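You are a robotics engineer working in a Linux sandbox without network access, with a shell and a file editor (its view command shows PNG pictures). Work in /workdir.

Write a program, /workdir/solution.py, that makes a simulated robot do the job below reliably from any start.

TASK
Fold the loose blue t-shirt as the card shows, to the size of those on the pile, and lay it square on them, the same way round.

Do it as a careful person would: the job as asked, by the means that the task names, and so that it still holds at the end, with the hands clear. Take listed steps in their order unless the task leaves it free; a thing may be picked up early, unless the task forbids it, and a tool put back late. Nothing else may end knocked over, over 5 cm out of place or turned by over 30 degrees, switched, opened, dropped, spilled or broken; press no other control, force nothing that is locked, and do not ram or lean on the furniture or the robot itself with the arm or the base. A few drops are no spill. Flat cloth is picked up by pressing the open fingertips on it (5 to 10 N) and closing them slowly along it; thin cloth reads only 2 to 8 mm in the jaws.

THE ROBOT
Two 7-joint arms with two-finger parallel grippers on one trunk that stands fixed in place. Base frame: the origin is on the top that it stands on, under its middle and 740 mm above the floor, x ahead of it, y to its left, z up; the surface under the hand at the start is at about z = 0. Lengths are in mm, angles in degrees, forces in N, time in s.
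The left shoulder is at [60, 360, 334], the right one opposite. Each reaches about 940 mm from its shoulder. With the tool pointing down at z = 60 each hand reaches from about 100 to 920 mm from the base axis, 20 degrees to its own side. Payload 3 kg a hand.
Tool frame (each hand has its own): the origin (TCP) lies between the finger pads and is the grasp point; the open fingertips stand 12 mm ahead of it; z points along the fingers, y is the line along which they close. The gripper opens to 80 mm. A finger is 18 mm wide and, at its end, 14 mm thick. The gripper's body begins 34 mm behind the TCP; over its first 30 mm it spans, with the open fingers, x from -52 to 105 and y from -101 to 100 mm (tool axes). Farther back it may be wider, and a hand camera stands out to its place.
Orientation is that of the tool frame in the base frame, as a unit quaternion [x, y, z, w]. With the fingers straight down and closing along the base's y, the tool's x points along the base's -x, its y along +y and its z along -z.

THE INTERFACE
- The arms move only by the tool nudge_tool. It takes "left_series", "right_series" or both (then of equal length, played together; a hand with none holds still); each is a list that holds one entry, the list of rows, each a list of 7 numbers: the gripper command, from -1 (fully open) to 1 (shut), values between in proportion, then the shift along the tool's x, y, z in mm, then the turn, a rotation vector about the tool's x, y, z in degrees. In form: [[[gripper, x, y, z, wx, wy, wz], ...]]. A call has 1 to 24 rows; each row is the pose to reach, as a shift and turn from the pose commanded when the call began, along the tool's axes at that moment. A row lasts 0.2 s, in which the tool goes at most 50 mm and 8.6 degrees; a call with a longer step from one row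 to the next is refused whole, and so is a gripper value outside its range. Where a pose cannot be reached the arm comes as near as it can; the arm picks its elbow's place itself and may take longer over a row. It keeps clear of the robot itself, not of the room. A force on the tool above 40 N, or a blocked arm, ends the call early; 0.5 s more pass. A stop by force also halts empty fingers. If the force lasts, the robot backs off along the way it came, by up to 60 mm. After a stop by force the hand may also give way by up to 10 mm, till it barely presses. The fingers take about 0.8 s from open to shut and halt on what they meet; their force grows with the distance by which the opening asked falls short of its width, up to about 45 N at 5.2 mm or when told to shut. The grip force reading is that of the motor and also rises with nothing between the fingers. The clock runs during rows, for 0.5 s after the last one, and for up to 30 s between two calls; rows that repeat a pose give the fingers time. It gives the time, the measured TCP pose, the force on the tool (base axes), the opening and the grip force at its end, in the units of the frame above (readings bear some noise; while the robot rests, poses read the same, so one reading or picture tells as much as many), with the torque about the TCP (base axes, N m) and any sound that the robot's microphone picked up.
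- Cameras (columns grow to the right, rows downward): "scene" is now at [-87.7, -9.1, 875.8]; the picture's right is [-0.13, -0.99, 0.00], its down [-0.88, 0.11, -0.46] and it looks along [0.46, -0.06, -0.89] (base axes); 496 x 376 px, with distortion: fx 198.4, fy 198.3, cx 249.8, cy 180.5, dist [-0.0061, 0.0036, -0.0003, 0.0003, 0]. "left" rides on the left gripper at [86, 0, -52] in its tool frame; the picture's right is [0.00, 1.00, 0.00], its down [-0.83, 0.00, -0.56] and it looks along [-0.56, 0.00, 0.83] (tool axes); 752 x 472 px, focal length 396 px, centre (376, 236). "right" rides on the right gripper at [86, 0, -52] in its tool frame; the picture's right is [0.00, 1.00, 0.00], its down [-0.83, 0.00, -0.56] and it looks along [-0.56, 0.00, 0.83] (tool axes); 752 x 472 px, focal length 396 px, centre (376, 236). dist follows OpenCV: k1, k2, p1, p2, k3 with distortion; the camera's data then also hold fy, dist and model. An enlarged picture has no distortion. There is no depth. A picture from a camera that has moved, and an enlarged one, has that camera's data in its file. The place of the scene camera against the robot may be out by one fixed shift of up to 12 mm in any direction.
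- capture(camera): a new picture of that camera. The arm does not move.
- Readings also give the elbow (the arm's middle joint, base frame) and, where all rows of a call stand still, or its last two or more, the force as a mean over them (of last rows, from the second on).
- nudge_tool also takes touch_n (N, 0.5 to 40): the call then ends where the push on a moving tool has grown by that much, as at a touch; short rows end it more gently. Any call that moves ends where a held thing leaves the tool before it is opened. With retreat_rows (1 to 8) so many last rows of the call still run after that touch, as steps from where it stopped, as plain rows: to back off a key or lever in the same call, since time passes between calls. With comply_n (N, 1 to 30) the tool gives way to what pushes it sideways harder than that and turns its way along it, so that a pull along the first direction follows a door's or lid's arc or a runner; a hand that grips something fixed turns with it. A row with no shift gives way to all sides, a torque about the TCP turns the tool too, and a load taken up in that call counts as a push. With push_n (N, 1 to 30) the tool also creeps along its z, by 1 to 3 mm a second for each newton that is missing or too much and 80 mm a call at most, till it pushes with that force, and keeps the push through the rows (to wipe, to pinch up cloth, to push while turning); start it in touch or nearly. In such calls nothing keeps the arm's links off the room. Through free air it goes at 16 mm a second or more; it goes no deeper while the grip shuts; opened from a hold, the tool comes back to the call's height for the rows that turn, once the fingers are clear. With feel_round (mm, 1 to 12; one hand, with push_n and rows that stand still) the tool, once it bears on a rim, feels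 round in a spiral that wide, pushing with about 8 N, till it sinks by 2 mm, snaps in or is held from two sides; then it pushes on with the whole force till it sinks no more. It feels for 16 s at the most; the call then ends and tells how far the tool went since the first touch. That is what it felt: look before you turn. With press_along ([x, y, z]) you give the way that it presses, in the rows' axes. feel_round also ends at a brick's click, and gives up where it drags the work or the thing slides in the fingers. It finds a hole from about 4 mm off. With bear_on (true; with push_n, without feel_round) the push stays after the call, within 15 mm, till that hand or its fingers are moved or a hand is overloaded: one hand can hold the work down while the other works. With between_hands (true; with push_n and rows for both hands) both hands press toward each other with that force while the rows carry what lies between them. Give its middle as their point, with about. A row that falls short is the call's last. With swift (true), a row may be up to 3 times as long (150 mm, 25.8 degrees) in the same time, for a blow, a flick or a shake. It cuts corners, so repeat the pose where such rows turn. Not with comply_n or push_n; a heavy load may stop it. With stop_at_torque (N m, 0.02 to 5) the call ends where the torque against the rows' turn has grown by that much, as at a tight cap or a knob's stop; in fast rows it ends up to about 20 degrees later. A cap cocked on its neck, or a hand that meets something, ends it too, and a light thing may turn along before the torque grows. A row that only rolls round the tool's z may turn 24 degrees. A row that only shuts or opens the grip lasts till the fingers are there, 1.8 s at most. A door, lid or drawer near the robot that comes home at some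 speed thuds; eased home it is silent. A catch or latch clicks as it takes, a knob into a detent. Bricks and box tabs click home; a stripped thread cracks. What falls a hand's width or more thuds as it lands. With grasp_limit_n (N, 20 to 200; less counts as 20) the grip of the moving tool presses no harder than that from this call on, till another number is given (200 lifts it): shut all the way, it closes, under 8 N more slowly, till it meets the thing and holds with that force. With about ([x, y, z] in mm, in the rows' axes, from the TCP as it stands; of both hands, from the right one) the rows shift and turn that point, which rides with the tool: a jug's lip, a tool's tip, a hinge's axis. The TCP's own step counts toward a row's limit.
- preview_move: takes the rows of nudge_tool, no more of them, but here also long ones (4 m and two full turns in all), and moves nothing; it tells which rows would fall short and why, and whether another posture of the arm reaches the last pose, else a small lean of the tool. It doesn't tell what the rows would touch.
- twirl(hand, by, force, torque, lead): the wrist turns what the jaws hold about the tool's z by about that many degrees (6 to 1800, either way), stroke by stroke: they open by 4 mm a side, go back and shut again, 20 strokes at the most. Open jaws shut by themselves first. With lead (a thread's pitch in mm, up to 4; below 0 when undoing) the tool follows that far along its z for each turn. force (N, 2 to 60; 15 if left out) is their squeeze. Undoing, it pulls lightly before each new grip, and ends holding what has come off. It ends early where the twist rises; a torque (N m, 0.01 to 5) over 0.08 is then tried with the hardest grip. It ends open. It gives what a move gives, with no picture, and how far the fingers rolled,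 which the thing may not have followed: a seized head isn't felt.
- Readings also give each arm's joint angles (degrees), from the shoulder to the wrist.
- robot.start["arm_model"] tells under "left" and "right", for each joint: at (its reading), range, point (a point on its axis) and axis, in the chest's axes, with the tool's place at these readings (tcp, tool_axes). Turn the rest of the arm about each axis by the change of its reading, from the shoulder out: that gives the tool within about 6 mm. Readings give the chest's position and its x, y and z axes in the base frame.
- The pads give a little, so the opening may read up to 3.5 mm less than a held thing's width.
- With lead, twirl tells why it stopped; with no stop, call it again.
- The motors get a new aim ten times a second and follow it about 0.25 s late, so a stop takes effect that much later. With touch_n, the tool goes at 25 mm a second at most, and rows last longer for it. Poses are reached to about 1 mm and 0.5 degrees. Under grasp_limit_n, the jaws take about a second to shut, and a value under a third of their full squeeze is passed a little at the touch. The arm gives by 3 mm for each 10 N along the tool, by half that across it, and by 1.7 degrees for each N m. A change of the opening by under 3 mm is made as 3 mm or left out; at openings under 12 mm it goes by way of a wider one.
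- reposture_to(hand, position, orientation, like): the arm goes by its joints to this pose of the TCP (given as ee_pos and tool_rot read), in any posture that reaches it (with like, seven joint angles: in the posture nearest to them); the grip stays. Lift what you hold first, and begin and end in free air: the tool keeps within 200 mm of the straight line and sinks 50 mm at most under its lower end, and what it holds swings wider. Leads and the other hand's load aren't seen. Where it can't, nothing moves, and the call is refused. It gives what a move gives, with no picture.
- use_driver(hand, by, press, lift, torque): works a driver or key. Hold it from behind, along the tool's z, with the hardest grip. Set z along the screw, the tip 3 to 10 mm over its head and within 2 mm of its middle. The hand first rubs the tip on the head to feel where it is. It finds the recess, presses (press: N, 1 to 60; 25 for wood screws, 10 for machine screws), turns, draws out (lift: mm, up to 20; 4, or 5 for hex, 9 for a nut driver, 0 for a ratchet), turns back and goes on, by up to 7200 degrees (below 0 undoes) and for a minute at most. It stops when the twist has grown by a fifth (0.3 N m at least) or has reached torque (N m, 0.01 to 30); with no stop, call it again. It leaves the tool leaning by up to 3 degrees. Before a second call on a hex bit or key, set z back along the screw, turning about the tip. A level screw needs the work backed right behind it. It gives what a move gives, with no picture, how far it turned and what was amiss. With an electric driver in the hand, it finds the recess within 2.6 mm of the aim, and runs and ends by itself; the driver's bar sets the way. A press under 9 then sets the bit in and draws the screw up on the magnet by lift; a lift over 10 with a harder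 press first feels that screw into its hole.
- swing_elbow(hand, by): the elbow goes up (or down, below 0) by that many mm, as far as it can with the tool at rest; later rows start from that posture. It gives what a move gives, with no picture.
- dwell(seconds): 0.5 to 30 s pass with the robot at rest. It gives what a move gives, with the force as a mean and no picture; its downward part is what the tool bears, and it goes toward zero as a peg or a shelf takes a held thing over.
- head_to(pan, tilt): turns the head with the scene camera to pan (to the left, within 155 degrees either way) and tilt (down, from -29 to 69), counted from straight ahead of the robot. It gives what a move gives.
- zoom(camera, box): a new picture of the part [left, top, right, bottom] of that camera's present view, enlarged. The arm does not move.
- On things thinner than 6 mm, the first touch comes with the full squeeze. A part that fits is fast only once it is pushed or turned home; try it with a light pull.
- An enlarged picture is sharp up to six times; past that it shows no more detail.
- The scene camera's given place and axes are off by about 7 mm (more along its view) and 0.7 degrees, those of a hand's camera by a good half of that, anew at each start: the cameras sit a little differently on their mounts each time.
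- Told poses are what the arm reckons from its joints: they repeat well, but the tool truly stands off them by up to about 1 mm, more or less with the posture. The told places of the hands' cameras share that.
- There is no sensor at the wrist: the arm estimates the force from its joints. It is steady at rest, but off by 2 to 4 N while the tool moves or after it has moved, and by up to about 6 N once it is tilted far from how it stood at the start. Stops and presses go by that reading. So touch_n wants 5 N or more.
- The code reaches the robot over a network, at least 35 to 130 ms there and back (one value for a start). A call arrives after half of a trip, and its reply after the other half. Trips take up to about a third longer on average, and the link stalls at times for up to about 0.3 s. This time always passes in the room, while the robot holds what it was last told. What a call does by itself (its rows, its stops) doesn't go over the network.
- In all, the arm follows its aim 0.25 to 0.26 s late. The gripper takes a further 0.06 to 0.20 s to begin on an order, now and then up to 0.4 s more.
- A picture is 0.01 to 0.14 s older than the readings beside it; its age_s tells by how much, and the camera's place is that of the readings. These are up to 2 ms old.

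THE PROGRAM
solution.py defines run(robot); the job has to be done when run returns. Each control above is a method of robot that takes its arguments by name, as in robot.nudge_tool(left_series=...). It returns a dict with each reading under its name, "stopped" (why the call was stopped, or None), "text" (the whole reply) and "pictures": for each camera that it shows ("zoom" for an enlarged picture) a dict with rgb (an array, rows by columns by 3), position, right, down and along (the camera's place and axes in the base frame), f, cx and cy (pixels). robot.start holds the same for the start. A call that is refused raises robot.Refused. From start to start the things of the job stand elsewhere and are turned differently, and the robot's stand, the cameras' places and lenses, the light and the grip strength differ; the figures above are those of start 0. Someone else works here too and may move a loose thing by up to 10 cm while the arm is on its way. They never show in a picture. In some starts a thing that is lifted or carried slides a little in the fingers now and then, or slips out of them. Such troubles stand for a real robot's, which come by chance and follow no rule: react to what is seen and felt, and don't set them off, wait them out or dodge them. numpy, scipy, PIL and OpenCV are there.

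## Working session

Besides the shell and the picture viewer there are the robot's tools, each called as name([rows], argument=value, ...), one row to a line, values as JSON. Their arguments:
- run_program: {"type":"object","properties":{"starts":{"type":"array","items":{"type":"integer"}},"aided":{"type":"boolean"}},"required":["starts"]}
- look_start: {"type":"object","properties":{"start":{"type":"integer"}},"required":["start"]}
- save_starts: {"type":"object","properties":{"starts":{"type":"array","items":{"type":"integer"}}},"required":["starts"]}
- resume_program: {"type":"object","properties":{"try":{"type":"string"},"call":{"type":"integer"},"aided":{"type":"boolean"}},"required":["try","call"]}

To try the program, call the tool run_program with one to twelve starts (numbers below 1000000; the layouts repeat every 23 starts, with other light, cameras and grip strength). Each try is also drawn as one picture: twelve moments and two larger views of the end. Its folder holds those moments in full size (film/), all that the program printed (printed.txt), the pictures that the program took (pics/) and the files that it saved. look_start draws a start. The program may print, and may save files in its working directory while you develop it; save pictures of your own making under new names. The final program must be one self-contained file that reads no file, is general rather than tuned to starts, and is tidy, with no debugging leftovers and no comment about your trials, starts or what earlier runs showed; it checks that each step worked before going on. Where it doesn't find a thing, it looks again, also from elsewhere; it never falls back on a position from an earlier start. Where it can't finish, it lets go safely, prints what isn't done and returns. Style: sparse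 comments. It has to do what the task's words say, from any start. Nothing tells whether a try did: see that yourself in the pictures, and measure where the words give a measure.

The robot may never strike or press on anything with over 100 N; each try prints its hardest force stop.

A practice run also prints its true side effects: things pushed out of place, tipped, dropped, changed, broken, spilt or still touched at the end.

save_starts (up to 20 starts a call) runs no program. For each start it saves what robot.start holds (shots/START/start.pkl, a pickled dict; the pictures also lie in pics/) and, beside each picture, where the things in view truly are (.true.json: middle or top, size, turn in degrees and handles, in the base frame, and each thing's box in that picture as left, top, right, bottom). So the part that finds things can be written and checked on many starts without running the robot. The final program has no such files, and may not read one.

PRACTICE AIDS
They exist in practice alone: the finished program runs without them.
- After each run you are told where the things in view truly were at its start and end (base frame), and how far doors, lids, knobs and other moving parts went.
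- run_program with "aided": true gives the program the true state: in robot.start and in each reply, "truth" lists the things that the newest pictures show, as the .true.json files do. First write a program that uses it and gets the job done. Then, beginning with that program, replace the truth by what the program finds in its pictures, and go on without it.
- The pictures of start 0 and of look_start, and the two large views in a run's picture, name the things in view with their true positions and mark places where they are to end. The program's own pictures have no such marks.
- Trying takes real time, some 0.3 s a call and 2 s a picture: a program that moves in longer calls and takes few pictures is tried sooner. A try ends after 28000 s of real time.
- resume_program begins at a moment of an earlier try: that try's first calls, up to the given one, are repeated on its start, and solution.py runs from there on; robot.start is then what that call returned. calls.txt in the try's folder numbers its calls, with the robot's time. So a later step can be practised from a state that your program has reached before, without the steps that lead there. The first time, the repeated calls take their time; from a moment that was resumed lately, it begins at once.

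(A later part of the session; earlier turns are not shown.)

```bash
cd /workdir; cat dev/job.py dev/spread.py
```

```text
class Spot:
    """A place on the cloth's edge and the way out of the cloth there; a corner also has the way to its tip."""

    def __init__(self, p, out, tip=None, inset=12.0, opening=36.0, thick=2.4, aside=22.0):
        self.p, self.out, self.inset, self.opening, self.thick = np.array(p, float), unit(out), inset, opening, thick
        self.tip = None if tip is None else unit(tip)
        self.aside = np.zeros(2) if tip is None else aside * (self.tip - self.out * (self.tip @ self.out))
        self.hover, self.shift = np.zeros(2), np.zeros(2)

    def middle(self):
        return self.p - self.inset * self.out - self.aside

    def above(self, z=100):
        return at(self.middle() + self.hover, z)


def near_yaw(yaw, play=(10, 20, 30)):
    """Yaws round a wanted one, each with its cost."""
    return {yaw + d: 1.2 * abs(d) for d in (0, *play, *np.negative(play))}


def either_way(h, p, out, play=(15, 30, 45)):
    """The yaws with which a hand at p closes about along out."""
    mid = heading(p - FOOT[h]) - 30 * SIDE[h]
    return {mid + wrap(yaw - mid): cost for s in (90, -90) for yaw, cost in near_yaw(heading(out) + s, play).items()}


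def pair(x, y, z, span, down=0.0):
    half = perp(along(down)) * span / 2
    return {"left": at((x, y) + half, z), "right": at((x, y) - half, z)}


class Hands(Arms):
    """Looking at the shirt, pinching it and carrying it."""

    def __init__(self, robot):
        super().__init__(robot)
        self.room = self.top = self.shape = None
        self.pads = {h: [PADS] + [find_pads(p) for c, p in robot.start["pictures"].items() if c == h] for h in HANDS}

    def withdraw(self, hands):
        """Brings empty hands up, away from the wall and to their own side, without turning them."""
        ways = {}
        for h in hands:
            x, y, z = self.pos(h)
            if z < 370 or x > self.room.wall - 200:
                aside = [np.clip(x, 300, self.room.wall - 260), SIDE[h] * max(SIDE[h] * y, 130), max(z, 380)]
                ways[h] = [([min(x, self.room.wall - 75), y, max(z, 110)],), (aside, None, OPEN)]
        if ways:
            self.move(ways)

    def station(self, places):
        """Brings empty hands to (place, turn), in a natural posture."""
        self.withdraw(places)
        plain = {h: (*place, OPEN) for h, place in places.items() if abs(self.now[h + "_joint angles"][4]) < 125}
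        if plain:
            self.move(plain, rest=1)
        for h, (goal, turn) in places.items():
            if abs(self.now[h + "_joint angles"][2] - self.posture(h, goal, turn)[2]) > 12 or dist(self.aim[h][:5], np.r_[goal, turn]) > 5:
                if self.pos(h)[0] < self.room.wall - 190:
                    self.reposture(h, goal, turn)

    def picture(self, h):
        reply = self.robot.capture(camera=h)
        self.reply = reply  # DEV
        pic = reply["pictures"][h]
        if self.width(h) > 78:
            self.pads[h].append(find_pads(pic))
        pic = remounted(pic, np.median(self.pads[h], 0))
        self.pic = pic  # DEV
        return pic

    def see(self, pic, z=3.0):
        """Finds the loose shirt in a picture; False if it is not there or runs out of it."""
        self.top = top_view(pic, z)
        mask = ndi.binary_fill_holes(largest(blue(self.top) & self.room.free))
        self.shape = Shape(mask)
        shown = top_view(pic, z, np.ones(np.shape(pic["rgb"])[:2], np.uint8)) > 0
        return self.shape.area > 12000 and shown[ndi.binary_dilation(mask, iterations=3)].all()

    def look(self, tag="", near=False):
        far = self.room.wall - 290
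        for x, y in [(far, 70), (340, 70), (340, -90), (far, 240)][near:]:
            self.station({"left": ([x, y, 620], (0, -27)), "right": ([360, -420, 430], (0, 0))})
            whole = self.see(self.picture("left"))
            keep(self, tag)  # DEV
            if whole:
                return
        if self.shape.area < 12000:
            raise Trouble("the shirt is not to be seen")

    def approach(self, h, spot, yaws, leans):
        turn, margin = self.room.turn(h, [at(spot.middle(), 14), spot.above()], yaws, leans)
        log("  take", h, spot.middle(), np.array(turn), margin)  # DEV
        if margin < -8:
            raise Trouble("the cloth is out of reach")
        return turn

    def take(self, spots, yaws, leans=LEANS, via=None):
        """Pinches the cloth's edge at one spot for each hand, after a close look at it."""
        turns = {h: self.approach(h, s, yaws[h], leans) for h, s in spots.items()}
        ways = {h: [(s.above(240) if via is None else via, turns[h], jaws(s.opening)), (s.above(),)] for h, s in spots.items()}
        if len(spots) == 2 and (spots["left"].p - spots["right"].p)[1] < 100:
            first = max(HANDS, key=lambda h: spots[h].p[0])
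            if first == "right":
                self.go({"left": ([330, 260, 420], (0, 0))})
            self.go({first: ways.pop(first)})
        self.go(ways, rest=1)
        for h, s in spots.items():
            self.aim_at(h, s)
            turns[h] = self.approach(h, s, {turns[h][0]: 0}, leans)
        low = {h: 12 * np.cos(np.radians(t[1])) + 9 * abs(np.sin(np.radians(t[1]))) + spots[h].thick - 1.6 for h, t in turns.items()}
        self.go({h: (at(s.middle(), low[h] + 22), turns[h]) for h, s in spots.items()})
        down = {h: [(at(s.middle(), low[h] + z),) for z in (10, 5, 0)] for h, s in spots.items()}
        if not self.move(down, touch_n=16):
            for h in spots:
                if self.now[h + "_wrist_force"][2] < 10:
                    self.move({h: down[h][-1]}, step=5, touch_n=12)
        self.go({h: (None, None, SHUT) for h in spots}, rest=1)
        log("  pinch", self.now["t"], {h: (self.now[h + "_ee_pos"], self.width(h), self.now[h + "_wrist_force"][2]) for h in spots})  # DEV
        self.holding(spots)

    def aim_at(self, h, s):
        top = top_view(self.picture(h), s.thick)
        close = Shape(blue(top))
        shift = self.shape.shift(close.mask, warmth(top) > 0.1, s.p)
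        p = close.edge(s.p + shift, s.out) if s.tip is None else close.tip(s.p + shift, s.tip, 30)
        log("  fine", h, shift, None if p is None else p - s.p)  # DEV
        if p is None or dist(p, s.p) > 45:
            raise Trouble("the cloth is not where it was")
        s.p, s.shift = p, shift

    def lift(self, hands, z):
        ways = {h: [(self.pos(h) + [0, 0, 8],), (at(self.pos(h), z),)] for h in hands}
        if not self.move(ways):
            self.go(ways, step=15)
        self.holding(hands)

    def holding(self, hands):
        if not all(map(self.holds, hands)):
            raise Trouble("the cloth is not in the fingers")

    def carry(self, path, yaws, leans=LEANS, **options):
        """Moves the hands through places {hand: place}, each with the yaw given for it and the lean that it needs."""
        ways = {h: [] for h in path[0]}
        for places, yaw in zip(path, yaws if isinstance(yaws, list) else [yaws] * len(path)):
            for h in ways:
                turn, margin = self.room.turn(h, [places[h]], {yaw[h]: 0}, leans)
                if margin < 5: log("  tight", h, places[h], np.array(turn), margin)  # DEV
                ways[h].append((places[h], turn))
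        self.go(ways, **options)
        self.holding(ways)

    def let_go(self, hands=HANDS, comb=(0, 0)):
        self.go({h: [(None, None, jaws(26)), (self.pos(h) + at(comb, 2),), (self.pos(h) + at(comb, 45),)] for h in hands})

    def set_down(self):
        """After a mishap: lays down what a hand still holds and opens both."""
        held = [h for h in HANDS if self.holds(h)]
        high = [h for h in held if self.pos(h)[2] > 120]
        if len(held) == 1 and high:
            h, other = HANDS[::SIDE[held[0]]]
            self.station({other: ([360, -420 * SIDE[h], 430], (0, 0))})
            self.move({h: [([380, -20 * SIDE[h], self.pos(h)[2]], (0, 0)), ([400, 60 + 160 * SIDE[h], 40],)]})
        elif high:
            x = np.mean([self.pos(h)[0] for h in held])
            self.move({h: (at(self.pos(h) + [np.clip(x, 330, 520) - x, 0, 0], 60),) for h in held})
        self.move({h: [(None, None, jaws(40)), (self.pos(h) + [0, 0, 50],)] for h in HANDS})


class Spreading(Hands):
    """Step 1 of the card: the shirt ends flat and face down, with its hem by the wall."""

    def spread(self):
        sides, done = itertools.cycle((90, 180, 135, 225, 45, 180, 270)), []
        for turn in range(SPREAD_TRIES):
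            self.look(f"s{turn}", near=self.shape is None)
            face_up, (body, hem), sleeves = self.face_up(), self.hem(), self.sleeve_tips()
            log(self.now["t"], "STATE", turn, "area", self.shape.area / AREA, "up", face_up, "hem", body and body.heading, "sleeves", sleeves is not None)  # DEV
            sketch(self, f"s{turn}", body, None, list(hem or ()) + list(sleeves or ()))  # DEV
            hem_far = body and abs(wrap(body.heading)) < 90
            if hem_far and not face_up and self.lies_flat(body):
                return
            try:
                if body and not (face_up and hem_far) and done[-3:] != ["hem"] * 3:
                    done.append("hem")
                    self.hang_by_hem(hem, body.down, hem_far)
                elif body and face_up and hem_far:
                    done.append("swap")
                    self.open_out(*self.corner(270))
                elif sleeves and done[-1:] != ["sleeves"]:
                    done.append("sleeves")
                    self.hang_by_sleeves(sleeves)
                else:
                    done.append("corner")
                    self.open_out(*self.corner(next(sides)))
            except (Trouble, self.robot.Refused) as trouble:
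                log(self.now["t"], "TROUBLE", str(trouble)[:200])  # DEV
                self.set_down()
        raise Trouble("the shirt does not come to lie flat")

    def face_up(self):
        inner = self.shape.depth > 12
        return bool((inner & (warmth(self.top) > -0.15)).sum() * CELL ** 2 > 700)

    def hem(self):
        """The place of the lower body, if it lies open, and the hem's corners on its sides +1 and -1."""
        found = [(0.0, None, None)]
        for body in self.shape.fits(BODY, AHEAD, 2) + self.shape.fits(BODY, np.add(AHEAD, 180), 2):
            corners = [self.shape.tip(body.table(HALF[-2] * [s, 1]), np.array([s, 0.8]) @ body.axes, 70) for s in (1, -1)]
            off = np.abs(self.shape.inside(body.table(BODY[0])))
            wings = self.shape.inside(body.table([(s * 185, u) for s in (1, -1) for u in range(90, 200, 10)])).reshape(2, -1).max(1)
            log("  hem", body.heading, np.percentile(off, [50, 80, 100]), wings)  # DEV
            if all(c is not None for c in corners) and np.percentile(off, 80) < 20 and off.max() < 60 and wings.min() > -12:
                found.append((self.shape.agreement(body, BODY, 12).mean() + 0.01 * np.minimum(wings, 10).sum(), body, corners))
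        return max(found, key=lambda f: f[0])[1:]

    def sleeve_tips(self):
        """Both sleeve tips, if collar and shoulders lie open between them."""
        middle = np.abs(TOP[0][:, 0]) < 140
        found = [(0.7, None)]
        for frame in self.shape.fits(SHIRT) + self.shape.fits(TOP):
            frame = self.shape.refine(frame, TOP)
            tips = [self.shape.tip(frame.table(HALF[6] * [s, 1]), s * frame.side, 75) for s in (1, -1)]
            if all(t is not None for t in tips) and dist(*tips) > 400 and self.shape.area > 0.45 * AREA:
                found.append((self.shape.agreement(frame, TOP)[middle].mean(), tips))
        log("  sleeves", [round(float(f[0]), 2) for f in found[1:]])  # DEV
        return max(found, key=lambda f: f[0])[1]

    def lies_flat(self, body):
        top = self.shape.refine(self.shape.fits(SHIRT, AHEAD)[0], TOP)
        shoulders = np.abs(self.shape.inside(top.table(TOP[0][np.abs(TOP[0][:, 0]) < 110]))).max()
        hem = np.abs(self.shape.inside(body.table([(v, HALF[-1, 1]) for v in range(-110, 111, 20)]))).max()
        across, short = body.own(top.origin)
        log("  flat", shoulders, hem, across, short, wrap(top.heading - body.heading))  # DEV
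        return (abs(wrap(body.heading)) < 12 and abs(wrap(top.heading - body.heading)) < 7 and self.shape.area > 0.85 * AREA
                and shoulders < 26 and hem < 14 and abs(across) < 35 and -35 < short < 20)

    def corner(self, toward):
        """A sharp corner that the left hand reaches, on one side of the cloth if there is one."""
        def worth(corner):
            p, out, sharp = corner
            margin = self.room.turn("left", [at(p - 16 * out, 14)], either_way("left", p, out))[1]
            return 0.5 * sharp + unit(p - self.shape.points.mean(0)) @ along(toward) - 3 * (margin < 0)
        return max(self.shape.corners(), key=worth)[:2]

    def open_out(self, p, out):
        """Hangs the shirt by one corner, then by that and the one that hung lowest."""
        log("OPEN_OUT", p, out)  # DEV
        self.take({"left": Spot(p, out, out, inset=16, opening=44, thick=3.5)}, {"left": either_way("left", p, out)})
        foot, head = np.array([270, max(self.room.right, -110)]), np.array([self.room.wall - 190, 0.0])
        head[1] = foot[1] + np.sqrt(570 ** 2 - (head - foot)[0] ** 2)
        way = unit(head - foot)
        yaw = {"left": heading(way) - 90}
        self.go({"left": (at(self.pos("left") + [40 * (p[0] < 200), 0, 0], 150),)})
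        self.carry([{"left": at(foot, 620)}], yaw, smooth=True)
        self.carry([{"left": at(foot + s * way, z)} for s, z in ((0, 545), (60, 515), (490, 100), (570, 30))], yaw)
        self.station({"right": (at(foot + [70, 0], 430), (0, -20))})
        self.see(self.picture("right"))
        keep(self, "rope")  # DEV
        p = max((c[0] for c in self.shape.corners()), key=lambda c: dist(c, head))
        out = unit(p - head)
        sketch(self, "rope", marks=[p])  # DEV
        self.take({"right": Spot(p, out, out, thick=3)}, {"right": near_yaw(heading(out) + 90)})
        self.hang_wide(self.room.wall - 88)

    def hang_by_sleeves(self, tips):
        log("SLEEVES", np.array(tips))  # DEV
        self.take_pair([Spot(p, p - q, p - q, inset=14, opening=40, thick=3) for p, q in (tips, tips[::-1])], (15, 30, 45))
        self.hang_wide(self.room.wall - 58)

    def hang_wide(self, end):
        """Lifts two far corners and lays out what hangs between them."""
        yaws = dict(left=0, right=0)
        span = min(self.raise_pair(100) - 4, 500)
        y = max(self.room.right + span / 2, 0)
        start = max(end - 395, 255)
        self.carry([pair(340, y, 430, span), pair(start, y, 420, span)], yaws, smooth=True)
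        self.lay(start, end, y, 355, span, yaws)

    def hang_by_hem(self, corners, down, far):
        """Turns the shirt over by its hem, twice if that lies at the far side, and lays it out."""
        log("HEM", np.array(corners))  # DEV
        wall, y = self.room.wall, self.room.middle
        start = wall - 552
        corners = sorted(corners, key=lambda p: -p[1])
        outs = dict(zip(HANDS, np.outer((1, -1), unit(corners[0] - corners[1]))))
        if far:
            spots = {h: Spot(p, outs[h], outs[h] + down) for h, p in zip(HANDS, corners)}
        else:
            spots = {h: Spot(p, outs[h] + down, outs[h] + down, inset=15, opening=40) for h, p in zip(HANDS, corners)}
        pick, hang, end = (0, 0, 0) if far else (-135, -90, -40)
        self.take(spots, {h: near_yaw(heading(outs["left"]) - 90 + SIDE[h] * pick, (10, 20)) for h in HANDS}, LEANS if far else range(0, 37, 6))
        span, yaws = self.raise_pair(70) + (6 if far else 3), dict(left=hang, right=-hang)
        if far:
            self.carry([pair(x, y, z, span) for x, z in ((wall - 150, 250), (wall - 140, 490), (wall - 90, 490))], yaws, smooth=True)
            self.carry([pair(x, y, z, span) for x, z in ((wall - 90, 455), (wall - 310, 280), (start + 50, 300))], yaws, smooth=True)
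        else:
            self.carry([pair(370, y, 170, span), pair(330, y, 400, span)], yaws, range(0, 37, 6), smooth=True)
        self.carry([pair(start, y, 490, span)], yaws, smooth=True)
        self.lay(start, start + 472, y, 450, span, [dict(left=a, right=-a) for a in (hang, hang, end, end)])

    def take_pair(self, spots, play):
        spots = dict(zip(HANDS, sorted(spots, key=lambda s: -s.p[1])))
        self.take(spots, dict.fromkeys(HANDS, near_yaw(heading(spots["left"].p - spots["right"].p) - 90, play)))

    def raise_pair(self, z):
        self.lift(HANDS, z)
        return dist(*map(self.pos, HANDS))

    def lay(self, x0, x1, y, drop, span, yaws):
        """Lays out the hanging shirt: its lower edge meets the table at x0 and the hands end at x1."""
        log("  span", span)  # DEV
        steps = (x0, drop + 10), (x0 + 50, drop - 22), (x1 - 110, 130), (x1, 24)
        self.carry([pair(x, y, z, span) for x, z in steps], yaws, smooth=True)
        self.let_go()
```

```bash
cd /workdir; cat dev/fold.py dev/stack.py dev/top.py dev/devlib.py dev/main.py dev/mock.py dev/sum.sh dev/rows.py dev/big.py dev/ends.py
```

```text
# Where the first fold line runs at the sleeve and at the hem, and how far the second is from the edge that it leaves.
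FIRST_LINE, SECOND_LINE = np.array([96.0, 104.0]), np.array([190.0, 198.0])
SLEEVE, HEM = 100.0, 440.0
# The last fold: share of the way, height and yaw of the hands.
ROLL = [(0.14, 65, 118), (0.45, 100, 85), (0.72, 115, 55), (1, 32, 45)]


class Folding(Spreading):
    """Steps 2 to 4 of the card."""

    def fold(self):
        top = self.shape.refine(self.shape.fits(SHIRT, AHEAD)[0], TOP)
        frame = Frame(top.origin, heading(self.hem()[0].table(HALF[-1]) - top.origin))
        self.fold_side(frame, 1, FIRST_LINE)
        self.fold_side(frame, -1, SECOND_LINE - [self.edge_at(frame, 1, u) for u in (SLEEVE, HEM)])
        self.fold_over()

    def edge_at(self, frame, side, u):
        own = frame.own(self.shape.points)
        return (side * own[np.abs(own[:, 1] - u) < 12, 0]).max(initial=0)

    def length(self, frame):
        own = frame.own(self.shape.points)
        return np.percentile(own[np.abs(own[:, 0]) < 60, 1], 99.7)

    def retry(self, step, done, what, tag=""):
        """Does a step, and again if the shirt has stayed as it was."""
        for _ in range(3):
            before = self.shape.area
            try:
                step()
            except Trouble as trouble:
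                log(self.now["t"], "TROUBLE", str(trouble)[:200])  # DEV
                self.set_down()
            self.look(tag)
            sketch(self, tag)  # DEV
            if done():
                return
            if abs(self.shape.area / before - 1) > 0.05:
                break
        raise Trouble(what + " did not come out neat")

    def fold_side(self, frame, side, lines):
        def straight():
            stations = np.arange(60, 460, 20)
            off = np.array([self.edge_at(frame, side, u) for u in stations]) - np.interp(stations, (SLEEVE, HEM), lines)
            log("  edges", lines, *[np.array([self.edge_at(frame, s, u) for u in (60, 100, 160, 245, 340, 440)]) for s in (1, -1)], self.length(frame))  # DEV
            return np.abs(off).max() < 30
        self.retry(lambda: self.turn_in(frame, side, lines), straight, "a side's fold", "side")

    def turn_in(self, frame, side, lines):
        """Folds one side in: the arm on that side takes the hem's corner, the other the sleeve."""
        own, other = HANDS[::side]
        out, to_tip = side * frame.side, np.array([side * 0.95, -0.1]) @ frame.axes
        sleeve = self.shape.tip(frame.table([side * 230, 100]), to_tip, 75)
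        corner = self.shape.tip(frame.table([side * 165, self.length(frame)]), out + frame.down, 70)
        if sleeve is None or corner is None:
            raise Trouble("the side is not there")
        spots = {other: Spot(sleeve, out, to_tip, inset=14, thick=3), own: Spot(corner, out, out + frame.down, inset=10)}
        yaws = dict.fromkeys(HANDS, {frame.heading: 0})
        self.go({own: (at(corner - 70 * frame.down + 30 * out, 400), (frame.heading, 0)),
                 other: (at(frame.table([-side * 130, 130]), 300), (frame.heading, 0))})
        self.take({other: spots[other]}, yaws, via=at(frame.table([0, 130]), 130))
        self.take({own: spots[own]}, yaws)
        ways = {}
        for (h, spot), line in zip(spots.items(), lines):
            grip = self.pos(h)[:2]
            beyond = side * frame.own(grip - spot.shift)[0] - line
            ways[h] = self.arch(grip, grip - 2 * beyond * out, 22 if side > 0 else 28)
        self.carry([{h: ways[h][i] for h in HANDS} for i in range(4)], dict.fromkeys(HANDS, frame.heading), step=30)
        self.let_go()

    @staticmethod
    def arch(start, goal, end):
        """A pointed arch, on which the flap stays slack and does not pull at its fold."""
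        top = 16 + 0.4 * dist(start, goal)
        return [at(start + (goal - start) * t, z) for t, z in ((0.25, 8 + top / 2), (0.5, top), (0.75, (top + end) / 2), (1, end))]

    def fold_over(self):
        def square():
            size = self.package(0)[1]
            log("PACK", size, self.shape.area / size.prod())  # DEV
            return np.abs(size - SIZE).max() < 45
        self.retry(self.collar_to_hem, square, "the last fold", "pack")

    def package(self, toward):
        """The folded shirt's middle, facing toward its collar, and its size."""
        frame = box_frame(self.shape, toward)
        return frame, np.ptp(frame.own(self.shape.points), axis=0)

    def strip(self):
        """The middle line of the shirt with its sides in, from the collar tips on."""
        frame = box_frame(self.shape, 0)
        frame = Frame(frame.table([0, frame.own(self.shape.points)[:, 1].min()]), frame.heading)
        us = np.arange(60, 450, 30)
        slope, v = np.polyfit(us, [(self.edge_at(frame, 1, u) - self.edge_at(frame, -1, u)) / 2 for u in us], 1)
        return Frame(frame.table([v, 0]), frame.heading + np.degrees(slope))

    def collar_to_hem(self):
        """Rolls the collar half over onto the hem half, low enough to keep the sleeves shut in."""
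        frame, spots = self.strip(), {}
        for h, side in SIDE.items():
            v = self.edge_at(frame, side, 70)
            p = self.shape.edge(frame.table([side * (v - 16), 35]), -frame.down)
            if p is None:
                raise Trouble("the shoulder is not there")
            spots[h] = Spot(p + np.array([side * 16, 4]) @ frame.axes, np.array([side, -1]) @ frame.axes, inset=10, opening=40, thick=4.5)
            spots[h].hover = 50 * frame.down
        self.take(spots, {h: {frame.heading - 135 * SIDE[h]: 0} for h in HANDS}, [30])
        shift = np.mean([s.shift for s in spots.values()], 0)
        starts = np.array([self.pos(h)[:2] for h in HANDS])
        v, u = frame.own(starts - shift).T
        goals = frame.table(np.c_[v, self.length(frame) + 8 - u]) + shift
        goals -= frame.down * max(goals[:, 0].max() - (self.room.wall - 68), 0)
        log("  span", dist(*starts), apart({h: self.aim[h] for h in HANDS}), v, u, self.length(frame), goals)  # DEV
        path = [dict(zip(HANDS, (at(p, z) for p in starts + t * (goals - starts)))) for t, z, _ in ROLL]
        self.carry(path, [{h: frame.heading - yaw * SIDE[h] for h in HANDS} for _, _, yaw in ROLL], (18, 24, 30), step=45)
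        self.let_go()


# The fingers' height over the pile, by the way that is left to go.
TOW_LEFT, TOW_HEIGHT = (0, 24, 75, 150, 225, 420, 560), (28, 50, 85, 95, 85, 60, 0)
# The shirt stretches behind the fingers; the aim allows for it.
LANDING = (-4, 10)


class Stacking(Folding):
    """Brings the folded shirt onto the pile."""

    def stack(self):
        start, size = self.package(0)
        self.survey_card()
        self.survey_pile()
        self.station({"right": ([330, -330, 400], (-45, 0))})
        self.tow(start, size)
        self.inspect("end")  # DEV

    def survey_card(self):
        wall = self.room.wall
        for place in ([270, -400, 500], [270, -520, 520], [300, -250, 520]):
            self.station({"right": (place, (0, -5))})
            card = find_card(self.picture("right"), wall)
            if card:
                self.room = Room(wall, card)
                log("room", wall, card.origin, card.heading)  # DEV
                return
        raise Trouble("the card is not to be seen")

    def look_down(self, p):
        """A picture of a place, from as nearly above it as the right arm gets."""
        x = max(p[0] + 53, 170)
        self.station({"right": ([x, p[1], 480], (0, -27 - np.degrees((x - 53 - p[0]) / 500)))})
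        return self.picture("right")

    def survey_pile(self):
        for place in ((140, -600), (140, -780), (400, -650)):
            mask = pile_mask(top_view(self.look_down(place), 50))
            if mask.sum() * CELL ** 2 > 20000:
                pics = [self.look_down(points(mask).mean(0) + [0, d]) for d in (50, -50)]
                self.pile, self.height = find_pile(pics)
                pickle.dump(dict(pics=pics, truth=self.reply.get("truth")), open("pile.pkl", "wb")); log("pile", self.pile.origin, self.pile.heading, self.height, self.pile_truth())  # DEV
                return
        raise Trouble("the pile is not to be seen")

    def pile_truth(self):  # DEV
        return [(t["centre"], t["yaw"] + 90) for t in self.reply.get("truth") or [] if t["name"].startswith("folded") and t["centre"][2] > 45]  # DEV

    def inspect(self, tag):  # DEV
        pics = [self.look_down(self.pile.origin + d) for d in ([0, 0], [0, 60], [60, 0], [0, -60])]  # DEV
        pickle.dump(dict(pics=pics, truth=self.reply.get("truth"), pile=(self.pile.origin, self.pile.heading, self.height)), open(f"{tag}.pkl", "wb"))  # DEV
        t = shirt_truth(self.reply)  # DEV
        if t: log(self.now["t"], tag.upper(), self.pile.own(t["corners"]).round().astype(int), "top", t["top_z"], self.pile_truth())  # DEV

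    def tow(self, start, size):
        """Tows the shirt by the outer corner of its fold, which keeps its layers together."""
        out = np.array([-1, -1]) @ start.axes
        spot = Spot(self.shape.tip(start.table(-size / 2), out, 60), out, out, inset=20, opening=44, thick=6)
        self.take({"right": spot}, {"right": near_yaw(heading(out) + 90, (10, 20))})
        grip, yaw = self.pos("right")[:2], self.turn("right")[0]
        hand, _, pull, _ = tow_plan(Frame(start.origin + spot.shift, start.heading), grip, Frame(self.pile.table(LANDING), self.pile.heading), self.room)
        gone = np.r_[0, np.cumsum(np.linalg.norm(np.diff(hand, axis=0), axis=1))]
        log("TOW", start.origin + spot.shift, start.heading, size, start.own(grip - spot.shift), hand[-1], gone[-1])  # DEV
        heights = np.minimum(self.height + np.interp(gone[-1] - gone, TOW_LEFT, TOW_HEIGHT), 40 + 0.8 * gone)
        self.carry([{"right": at(p, z)} for p, z in zip(hand, heights)], [{"right": yaw + a} for a in pull - pull[0]], step=45)
        self.let_go(["right"], comb=10 * along(pull[-1]))


class Job(Stacking):
    def survey(self):
        self.go({h: (at(self.pos(h), 430),) for h in HANDS})
        self.go({"left": ([350, 70, 620], (0, -27)), "right": ([270, -400, 500], (0, -5))}, rest=2)
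        wall = find_wall(self.picture("left"))
        self.room = Room(wall, find_card(self.picture("right"), wall))
        log("room", wall, self.room.card.origin, self.room.card.heading)  # DEV


def scan(j, tag):
    """Stereo pictures of the package on the table."""
    j.see(j.pic); f = j.package(0)[0]; x = min(f.origin[0] - 60, j.room.wall - 230); pics = []
    for dx, dy in ((0, 0), (0, 60), (-60, 0), (0, -60)):
        j.go({"left": ([x + dx, f.origin[1] + dy, 400], (0, -18))}, rest=1); pics.append(j.picture("left"))
    pickle.dump(dict(pics=pics, truth=j.reply.get("truth"), pile=(f.origin, f.heading, 0)), open(f"{tag}.pkl", "wb"))
def resume(robot, wall=None, card=((450, -450), 0)):
    j = Job(robot)
    if wall: j.room = Room(wall, Frame(*card))
    else: j.survey()
    return j


SPREAD_TRIES = 7
def run(robot):
    job = Job(robot)
    job.survey()
    try: job.spread(); log("FLAT"); job.fold(); job.stack()
    except Trouble as t: log("GAVE UP", t)
    except Exception:
        import traceback; log("CRASH", traceback.format_exc()[-900:])
"""usage: mock.py startK world... ; world = png (crop 50:560 top view) | pkl | m:png (mirrored) | flat | strip | half | pack"""
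import sys, os, pickle, shutil, runpy, numpy as np, cv2
from scipy.spatial.transform import Rotation as Rot
os.chdir('/workdir'); G = runpy.run_path('solution.py'); MAP, top_view, map_px, Frame, HALF = (G[k] for k in ('MAP', 'top_view', 'map_px', 'Frame', 'HALF'))
K = int(sys.argv[1]); S = pickle.load(open(f'runs/041_start{K}/survey.pkl', 'rb')); START = pickle.load(open(f'shots/{K}/start.pkl', 'rb'))
wall = G['find_wall'](S['over'][0])
def poly(im, P, c=(25, 62, 120)): cv2.fillPoly(im, [np.round(map_px(np.array(P, float)) * 8).astype(np.int32)], c, cv2.LINE_AA, 3); return im
def empty():
    im = np.zeros((470, 820, 3), np.uint8); im[:] = (150, 120, 80); im[MAP[..., 0] > wall] = 150; return im
def world(n):
    f = Frame((wall - 535, 5), 1.5); full = np.vstack([HALF, HALF[::-1] * [-1, 1]])
    if n == 'flat': return poly(empty(), f.table(full))
    if n in ('half', 'halfr'): return poly(empty(), f.table(np.c_[np.clip(full[:, 0], *((-999, 104) if n == 'half' else (-104, 999))), full[:, 1]]))
    if n == 'strip': return poly(empty(), f.table(np.c_[np.clip(full[:, 0], -104, 104), full[:, 1]]))
    if n == 'pack': return poly(empty(), f.table([(104, 236), (104, 472), (-104, 472), (-104, 236)]))
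    if n.endswith('pkl'): return top_view(pickle.load(open(n, 'rb'))['pic'])
    im = empty(); a = cv2.imread(n.split(':')[-1])[:, :, ::-1]; im[:a.shape[0], 50:50 + a.shape[1]] = a
    return np.roll(im[:, ::-1], -119 - 105, 1).copy() if n.startswith('m:') else im
W = [top_view(S['over'][0])] + [world(n) for n in sys.argv[2:]]
class Robot:
    class Refused(Exception): pass
    def __init__(s):
        s.start = START; s.r = {k: v for k, v in START.items() if k != 'pictures'}; s.i = 0; s.n = 0; s.r['stopped'] = None; s.g = dict(left=-1, right=-1)
    def nudge_tool(s, touch_n=None, **k):
        rel = False; s.r['stopped'] = None
        for h in s.g:
            if h + '_series' not in k: continue
            rows = np.array(k[h + '_series'][0]); assert len(rows) <= 24; d = np.diff(np.vstack([np.zeros(7), rows]), axis=0)
            assert np.linalg.norm(d[:, 1:4], axis=1).max() <= 50, 'step'
            R = Rot.from_rotvec(np.vstack([np.zeros(3), rows[:, 4:]]), degrees=True); assert np.degrees((R[:-1].inv() * R[1:]).magnitude()).max() <= 8.6, 'turn'
            assert np.abs(rows[:, 0]).max() <= 1
            q = Rot.from_quat(s.r[h + '_tool_rot']); p = s.r[h + '_ee_pos'] + q.apply(rows[-1, 1:4])
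            if touch_n and p[1] < -400 and p[2] < 74 and rows[-1, 0] > 0.5: p[2] = 74; s.r['stopped'] = 'touch: as much as was asked'
            Rr = (q * R).as_matrix(); yw = np.degrees(np.unwrap(np.r_[np.arctan2(-q.as_matrix()[1, 0], -q.as_matrix()[0, 0]), np.arctan2(-Rr[:, 1, 0], -Rr[:, 0, 0])]))
            j = list(s.r[h + '_joint angles']); j[6] += G['SIDE'][h] * (yw[-1] - yw[0]); s.r[h + '_joint angles'] = j
            s.r[h + '_ee_pos'] = p.round(1).tolist(); s.r[h + '_tool_rot'] = (q * R[-1]).as_quat().tolist()
            rel |= s.g[h] == 1 and rows[-1, 0] < 1; s.g[h] = rows[-1, 0]; s.r[h + '_grip_width'] = max(3, (1 - s.g[h]) * 40)
        s.i += rel; s.r['t'] = round(s.r['t'] + .2 * len(rows) + .6, 1); return dict(s.r)
    def reposture_to(s, hand, position, orientation, like=None):
        s.r[hand + '_joint angles'] = like; s.r[hand + '_ee_pos'] = position; s.r[hand + '_tool_rot'] = orientation; return dict(s.r)
    def dwell(s, seconds): return dict(s.r)
    def capture(s, camera):
        s.n += 1; q = Rot.from_quat(s.r[camera + '_tool_rot'])
        if s.n == 2 or (camera == 'right' and np.allclose(s.r['right_ee_pos'], [270, -400, 500], atol=2)): return dict(pictures={camera: S['card'][0]})
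        pic = dict(position=s.r[camera + '_ee_pos'] + q.apply([86, 0, -52]), right=q.apply([0, 1, 0]), down=q.apply([-.829, 0, -.559]), along=q.apply([-.559, 0, .829]), f=396, cx=376, cy=236)
        w = W[min(s.i, len(W) - 1)]; z = 3
        if s.g['left'] == 1 and s.g['right'] < 1 and s.r['left_ee_pos'][1] > 280:
            p = np.array(s.r['left_ee_pos'][:2]); f = Frame(p, G['heading']([270, -110] - p)); w = poly(empty(), f.table([(0, 0), (90, 400), (0, 540), (-90, 400)]))
        if pic['position'][1] < -430 and s.g[camera] < 1: w = top_view(S['pile0'][0], 54); z = 54
        v, u = np.indices((472, 752)); d = pic['along'] + ((u - 375.5) / 396)[..., None] * pic['right'] + ((v - 235.5) / 396)[..., None] * pic['down']
        P = pic['position'] + d * ((z - pic['position'][2]) / np.minimum(d[..., 2], -1e-3))[..., None]
        pic['rgb'] = cv2.remap(w, map_px(P[..., :2]).astype(np.float32), None, cv2.INTER_LINEAR); return dict(pictures={camera: pic})
shutil.rmtree('tmp/mock', ignore_errors=True); os.makedirs('tmp/mock'); os.chdir('tmp/mock')
G['run'](Robot())
#!/bin/bash
# usage: sum.sh NNN [pattern]
for d in $(ls -d /workdir/runs/$1_start* | sort -V); do echo "== $(basename $d)"; grep -E "${2:-STATE|TROUBLE|STOP|CRASH|Error|FLAT|GAVE|tight|reposture}" $d/log.txt | cut -c1-${3:-150}; done
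# usage: rows.py width pattern dir... ; one row for each dir
import sys, cv2, glob, os, re, numpy as np
w=int(sys.argv[1]); rows=[]
for d in sys.argv[3:]:
    fs=[f for f in sorted(glob.glob(d+'/v*.png')) if re.search(sys.argv[2],os.path.basename(f))][:1600//w]
    ims=[]
    for f in fs:
        im=cv2.imread(f); im=im[10:360,60:480] if im.shape[1]==510 else im
        im=cv2.resize(im,(w,int(w*350/420)),interpolation=cv2.INTER_AREA); cv2.putText(im,d.split('start')[-1]+' '+os.path.basename(f)[1:-4],(2,12),0,0.4,(0,255,255),1); ims.append(im)
    if ims: rows.append(np.hstack(ims))
W=max(r.shape[1] for r in rows)
if os.path.exists('/workdir/tmp/m.png'): os.remove('/workdir/tmp/m.png')
cv2.imwrite('/workdir/tmp/m.png',np.vstack([np.pad(r,((0,0),(0,W-r.shape[1]),(0,0))) for r in rows]))
# usage: big.py cols x0 x1 y0 y1 scale z pkl... ; rectified crops with more contrast
import sys; exec(open('/workdir/dev/off.py').read()); import pickle, os
cols=int(sys.argv[1]); x0,x1,y0,y1,sc,z=map(float,sys.argv[2:8]); ims=[]
for f in sys.argv[8:]:
    d=pickle.load(open(f,'rb')); X,Y=np.meshgrid(np.arange(x1,x0,-1/sc),np.arange(y1,y0,-1/sc),indexing='ij')
    im=cv2.remap(d['pic']['rgb'],project(d['pic'],np.dstack([X,Y,X*0+z])).astype(np.float32),None,cv2.INTER_CUBIC)[:,:,::-1].astype(np.float32)
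    b=warmth(im[:,:,::-1])<-0.3; m=np.median(im[...,0][b]) if b.any() else 100; g=(im[...,0]/m)[...,None]**1.6
    im=np.where(b[...,None],im*g*170/m,im).clip(0,255).astype(np.uint8)
    for t in d['truth'] or []:
        if t['name']=='blue t-shirt':
            for p,s in zip(t['own_corners']+[t['neck']],['H1','H2','S1','S2','N']):
                q=(int((y1-p[1])*sc),int((x1-p[0])*sc)); cv2.circle(im,q,2,(0,255,0),-1); cv2.putText(im,f'{s} {p[2]:.0f}',q,0,0.35,(0,255,0),1)
    cv2.putText(im,f.split('start')[-1][:-4],(2,12),0,0.45,(0,255,255),1); ims.append(im)
ims+=[ims[0]*0]*(-len(ims)%cols)
if os.path.exists('/workdir/tmp/m.png'): os.remove('/workdir/tmp/m.png')
cv2.imwrite('/workdir/tmp/m.png',np.vstack([np.hstack(ims[i:i+cols]) for i in range(0,len(ims),cols)]))
# usage: ends.py cols tag dirs... ; package on the pile in the pile's frame, with heights
import sys; exec(open('/workdir/dev/off.py').read()); exec(open('/workdir/dev/see.py').read()); import pickle, os
cols=int(sys.argv[1]); ims=[]
for f in sys.argv[3:]:
    if not os.path.exists(f+f'/{sys.argv[2]}.pkl'): continue
    d=pickle.load(open(f+f'/{sys.argv[2]}.pkl','rb')); P=Frame(*d['pile'][:2]); H=d['pile'][2]; pics=d['pics']
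    g=np.arange(180,-180,-2.0); xy=P.table(np.stack(np.meshgrid(g[10:-10],g),-1)); Z=relief(pics,xy,np.arange(-10,140,2.0))+4
    g=np.arange(180,-180,-1.0); xy=P.table(np.stack(np.meshgrid(g[20:-20],g),-1))
    im=cv2.remap(np.asarray(pics[0]['rgb']),project(pics[0],np.dstack([xy,np.full(xy.shape[:2],H+12)])).astype(np.float32),None,cv2.INTER_CUBIC)[:,:,::-1].astype(np.float32)
    b=warmth(im[:,:,::-1])<-0.3; m=np.median(im[...,0][b]); im=np.where(b[...,None],im*(im[...,0]/m)[...,None]**1.2*170/m,im*0.8).clip(0,255).astype(np.uint8)
    col=cv2.resize(cv2.applyColorMap(np.clip((Z-H)*255/50,0,255).astype(np.uint8),cv2.COLORMAP_JET),(160,180)); col[~(cv2.resize(ndi.binary_fill_holes(b).astype(np.uint8),(160,180))>0)]=0
    cv2.rectangle(im,(160-107,180-122),(160+107,180+122),(0,255,0),1); cv2.putText(im,f.split('start')[-1],(2,14),0,.5,(0,255,255),1)
    for t in d['truth'] or []:
        if t['name']=='blue t-shirt':
            for p in t['corners']: v,u=P.own(p); cv2.circle(im,(int(160-v),int(180-u)),2,(0,0,255),-1)
    ims.append(np.hstack([im,np.vstack([col,col*0])]) if os.environ.get('Z') else im)
ims+=[ims[0]*0]*(-len(ims)%cols)
if os.path.exists('/workdir/tmp/m.png'): os.remove('/workdir/tmp/m.png')
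cv2.imwrite('/workdir/tmp/m.png',np.vstack([np.hstack(ims[i:i+cols]) for i in range(0,len(ims),cols)]))
```

```bash
cd /workdir; dev/sum.sh 052 "room|STATE|TROUBLE|STOP|CRASH|FLAT|GAVE|flat|PACK|END|HEM|SLEEVES|OPEN_OUT" 130; python dev/rows.py 200 "_s[0-9]|side|pack" $(ls -d runs/052_start* | sort -V)
```

```text
== 052_start0
room 674.0 [416.8, -340.8] -10.38
6.5 STATE 0 area 0.21 up True hem None sleeves False
OPEN_OUT [182.0, 12.0] [-0.0, 1.0]
57.3 STATE 1 area 0.76 up False hem None sleeves True
SLEEVES [[579.7, 297.9], [230.3, -103.9]]
81.6 STATE 2 area 0.76 up True hem 180.57 sleeves False
HEM [[267.1, -136.2], [271.3, 201.0]]
115.4 STATE 3 area 0.9 up False hem None sleeves False
OPEN_OUT [126.0, 14.0] [-1.0, 0.1]
164.1 STATE 4 area 0.54 up False hem None sleeves False
OPEN_OUT [406.0, 156.0] [-0.9, 0.4]
213.7 STATE 5 area 0.49 up False hem None sleeves False
OPEN_OUT [414.0, -70.0] [-1.0, -0.3]
259.4 STATE 6 area 0.49 up False hem None sleeves False
OPEN_OUT [608.0, 172.0] [0.7, 0.8]
GAVE UP the shirt does not come to lie flat
== 052_start6
room 730.0 [405.1, -323.7] -5.27
10.3 STATE 0 area 0.21 up True hem None sleeves False
OPEN_OUT [240.0, -28.0] [0.1, 1.0]
60.4 STATE 1 area 0.57 up False hem None sleeves False
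OPEN_OUT [362.0, 42.0] [-1.0, 0.3]
105.4 STATE 2 area 0.63 up False hem None sleeves True
SLEEVES [[316.7, 134.3], [657.2, -210.3]]
133.6 STATE 3 area 0.7 up True hem 188.85 sleeves False
HEM [[383.3, -152.4], [338.5, 186.1]]
165.6 STATE 4 area 1.01 up False hem -1.78 sleeves False
  flat 19.56 1.86 1.33 -7.77 -1.42
FLAT
PACK [208.8, 234.6] 0.95
room 730.0 [403.4, -323.8] -5.02
283.5 END [[-84, -114], [-54, 125], [135, 94], [81, -135]] top 101.0 [([186.0, -565.0, 52.0], -7.0)]
== 052_start7
room 728.0 [299.8, -425.3] 17.82
6.4 STATE 0 area 0.21 up True hem None sleeves False
OPEN_OUT [266.0, 36.0] [0.4, 0.9]
62.7 STATE 1 area 0.56 up False hem None sleeves False
OPEN_OUT [374.0, -22.0] [-1.0, 0.2]
116.6 STATE 2 area 0.68 up False hem None sleeves True
SLEEVES [[287.1, 124.8], [661.9, -255.8]]
116.6 TROUBLE the cloth is out of reach
123.7 STATE 3 area 0.68 up False hem None sleeves True
OPEN_OUT [292.0, 126.0] [-0.7, 0.7]
177.7 STATE 4 area 0.63 up False hem None sleeves True
SLEEVES [[660.9, 253.6], [411.1, -220.5]]
205.0 STATE 5 area 0.76 up False hem 180.16 sleeves False
HEM [[343.1, -162.2], [346.3, 172.0]]
236.8 STATE 6 area 1.01 up False hem -2.09 sleeves False
  flat 22.02 2.7 -1.51 -11.69 2.03
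FLAT
PACK [208.4, 237.7] 0.92
room 728.0 [300.4, -425.1] 17.73
370.9 END [[-80, -116], [-91, 119], [88, 139], [96, -94]] top 103.0 [([102.0, -571.0, 52.0], 14.0)]
== 052_start9
room 678.0 [456.3, -317.8] -14.59
6.7 STATE 0 area 0.21 up True hem None sleeves False
OPEN_OUT [168.0, 42.0] [-0.1, 1.0]
61.6 STATE 1 area 0.71 up False hem None sleeves True
SLEEVES [[588.8, 324.9], [237.2, -74.9]]
90.9 STATE 2 area 0.74 up False hem 181.33 sleeves False
HEM [[310.0, -123.3], [286.3, 221.9]]
126.7 STATE 3 area 0.88 up False hem 2.21 sleeves False
  flat 18.5 2.63 -5.31 22.84 3.55
HEM [[611.9, 179.4], [629.3, -146.3]]
159.8 STATE 4 area 0.91 up False hem -1.63 sleeves False
  flat 19.27 2.22 13.66 16.21 -2.91
FLAT
PACK [209.1, 239.2] 0.71
room 678.0 [461.8, -319.5] -15.35
298.5 END [[-101, 134], [71, 141], [89, -100], [-97, -113]] top 102.0 []
== 052_start11
room 730.0 [403.2, -216.2] -4.18
6.5 STATE 0 area 0.2 up True hem None sleeves False
OPEN_OUT [134.0, 128.0] [-0.3, 1.0]
53.1 STATE 1 area 0.63 up False hem None sleeves True
SLEEVES [[667.8, 431.9], [337.0, 37.5]]
80.6 STATE 2 area 0.74 up False hem 180.18 sleeves False
HEM [[343.8, -9.2], [342.3, 330.0]]
115.3 STATE 3 area 0.95 up False hem 1.73 sleeves False
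  flat 16.54 5.9 21.09 -2.58 -3.78
FLAT
185.2 TROUBLE a move fell short
PACK [204.5, 345.7] 0.89
GAVE UP the last fold did not come out neat
== 052_start12
room 676.0 [411.3, -465.6] -20.35
6.7 STATE 0 area 0.2 up True hem None sleeves False
OPEN_OUT [220.0, 26.0] [0.2, 1.0]
56.1 STATE 1 area 0.62 up False hem None sleeves False
OPEN_OUT [294.0, -22.0] [-1.0, 0.2]
104.7 STATE 2 area 0.63 up True hem None sleeves False
OPEN_OUT [316.0, 86.0] [-0.9, 0.5]
153.6 STATE 3 area 0.58 up False hem None sleeves False
OPEN_OUT [256.0, -20.0] [-0.9, -0.4]
204.5 STATE 4 area 0.72 up True hem None sleeves True
SLEEVES [[601.8, 281.9], [237.2, -98.9]]
233.4 STATE 5 area 0.75 up False hem 180.16 sleeves False
HEM [[272.0, -157.3], [273.3, 179.0]]
272.1 STATE 6 area 0.83 up True hem None sleeves True
SLEEVES [[295.4, 242.8], [292.4, -222.8]]
GAVE UP the shirt does not come to lie flat
== 052_start14
room 730.0 [394.4, -294.7] 12.23
6.4 STATE 0 area 0.2 up True hem None sleeves False
OPEN_OUT [214.0, 84.0] [0.1, 1.0]
53.9 STATE 1 area 0.72 up True hem 183.91 sleeves False
HEM [[320.6, -97.9], [288.2, 235.9]]
84.9 STATE 2 area 0.98 up False hem 2.15 sleeves False
  flat 19.92 3.76 29.2 -7.3 -4.27
FLAT
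128.3 TROUBLE a move fell short
GAVE UP a side's fold did not come out neat
== 052_start15
room 678.0 [407.7, -469.7] -16.73
6.6 STATE 0 area 0.2 up True hem None sleeves False
OPEN_OUT [178.0, 52.0] [0.1, 1.0]
56.0 STATE 1 area 0.52 up False hem None sleeves False
OPEN_OUT [310.0, -10.0] [-1.0, 0.2]
102.8 STATE 2 area 0.65 up False hem None sleeves False
OPEN_OUT [246.0, 108.0] [-0.9, 0.5]
154.0 STATE 3 area 0.74 up True hem 181.39 sleeves False
HEM [[241.1, -162.3], [231.9, 177.0]]
165.0 TROUBLE the cloth is not in the fingers
176.5 STATE 4 area 0.73 up True hem 181.08 sleeves False
HEM [[235.4, -154.9], [230.2, 171.5]]
192.8 TROUBLE the cloth is not in the fingers
211.3 STATE 5 area 0.22 up False hem None sleeves False
OPEN_OUT [272.0, -36.0] [-0.6, -0.8]
264.4 STATE 6 area 0.58 up False hem None sleeves True
SLEEVES [[612.3, 271.3], [320.7, -126.3]]
GAVE UP the shirt does not come to lie flat
== 052_start16
room 730.0 [434.8, -372.1] -4.76
6.1 STATE 0 area 0.2 up True hem None sleeves False
OPEN_OUT [164.0, 52.0] [-0.1, 1.0]
57.4 STATE 1 area 0.76 up True hem 184.73 sleeves False
HEM [[299.4, -190.4], [268.2, 145.9]]
93.3 STATE 2 area 0.93 up False hem -0.36 sleeves False
  flat 24.09 2.54 23.45 -0.97 -5.47
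FLAT
154.6 TROUBLE the shoulder is not there
PACK [191.6, 472.3] 0.94
159.1 TROUBLE the shoulder is not there
PACK [191.3, 472.2] 0.94
163.1 TROUBLE the shoulder is not there
PACK [191.3, 471.8] 0.94
GAVE UP the last fold did not come out neat
== 052_start18
room 682.0 [466.8, -308.3] -9.0
5.5 STATE 0 area 0.21 up True hem None sleeves False
OPEN_OUT [158.0, 36.0] [-0.2, 1.0]
59.0 STATE 1 area 0.73 up False hem None sleeves True
SLEEVES [[600.8, 340.9], [241.2, -60.9]]
86.3 STATE 2 area 0.77 up False hem 181.8 sleeves False
HEM [[292.3, -103.1], [282.3, 231.9]]
119.1 STATE 3 area 0.91 up False hem -0.88 sleeves False
  flat 29.8 1.58 33.12 20.91 -3.25
HEM [[624.7, 197.0], [622.2, -151.2]]
150.6 STATE 4 area 0.91 up False hem -1.14 sleeves False
  flat 18.12 1.89 16.78 26.48 -2.46
HEM [[618.9, 170.5], [622.0, -171.3]]
184.8 STATE 5 area 0.93 up False hem -2.47 sleeves True
  flat 9.38 1.65 1.76 25.05 -0.11
SLEEVES [[300.3, 294.4], [266.3, -185.6]]
211.2 STATE 6 area 0.77 up False hem 180.72 sleeves False
HEM [[336.0, -143.3], [307.3, 199.0]]
GAVE UP the shirt does not come to lie flat
== 052_start21
room 730.0 [440.7, -303.8] 9.19
6.6 STATE 0 area 0.2 up True hem None sleeves False
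OPEN_OUT [154.0, 10.0] [-0.3, 1.0]
58.2 STATE 1 area 0.74 up False hem None sleeves True
SLEEVES [[645.8, 363.9], [283.9, -31.5]]
85.2 STATE 2 area 0.75 up False hem 181.62 sleeves False
HEM [[334.5, -81.6], [326.3, 259.9]]
122.4 STATE 3 area 0.94 up False hem 1.01 sleeves True
  flat 10.17 5.02 -19.79 16.6 5.09
FLAT
178.4 TROUBLE the shoulder is not there
PACK [200.0, 471.3] 0.9
182.9 TROUBLE the shoulder is not there
PACK [200.1, 471.2] 0.9
187.1 TROUBLE the shoulder is not there
PACK [199.9, 471.2] 0.91
GAVE UP the last fold did not come out neat
== 052_start22
room 738.0 [518.3, -503.5] -1.18
6.2 STATE 0 area 0.21 up True hem None sleeves False
OPEN_OUT [220.0, 12.0] [0.4, 0.9]
56.9 STATE 1 area 0.62 up False hem None sleeves True
SLEEVES [[664.7, 267.0], [348.3, -137.9]]
62.9 STOP stopped in row 2 (left hand): the force on the tool passed its limit at 40 N (the readings are from after the stop); the
62.9 TROUBLE a move fell short
69.7 STATE 2 area 0.62 up False hem None sleeves True
OPEN_OUT [346.0, -128.0] [-0.9, -0.5]
119.7 STATE 3 area 0.69 up True hem None sleeves True
SLEEVES [[667.8, 253.9], [314.1, -127.2]]
144.6 STATE 4 area 0.75 up False hem 179.57 sleeves False
HEM [[351.3, -173.0], [369.9, 166.7]]
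174.5 STATE 5 area 0.92 up True hem -0.55 sleeves True
OPEN_OUT [336.0, -234.0] [-0.3, -0.9]
220.4 STATE 6 area 0.72 up False hem None sleeves True
SLEEVES [[680.8, 266.9], [305.6, -105.1]]
226.4 STOP stopped in row 2 (left hand): the force on the tool passed its limit at 43 N (the readings are from after the stop); th
226.4 TROUBLE a move fell short
GAVE UP the shirt does not come to lie flat
```

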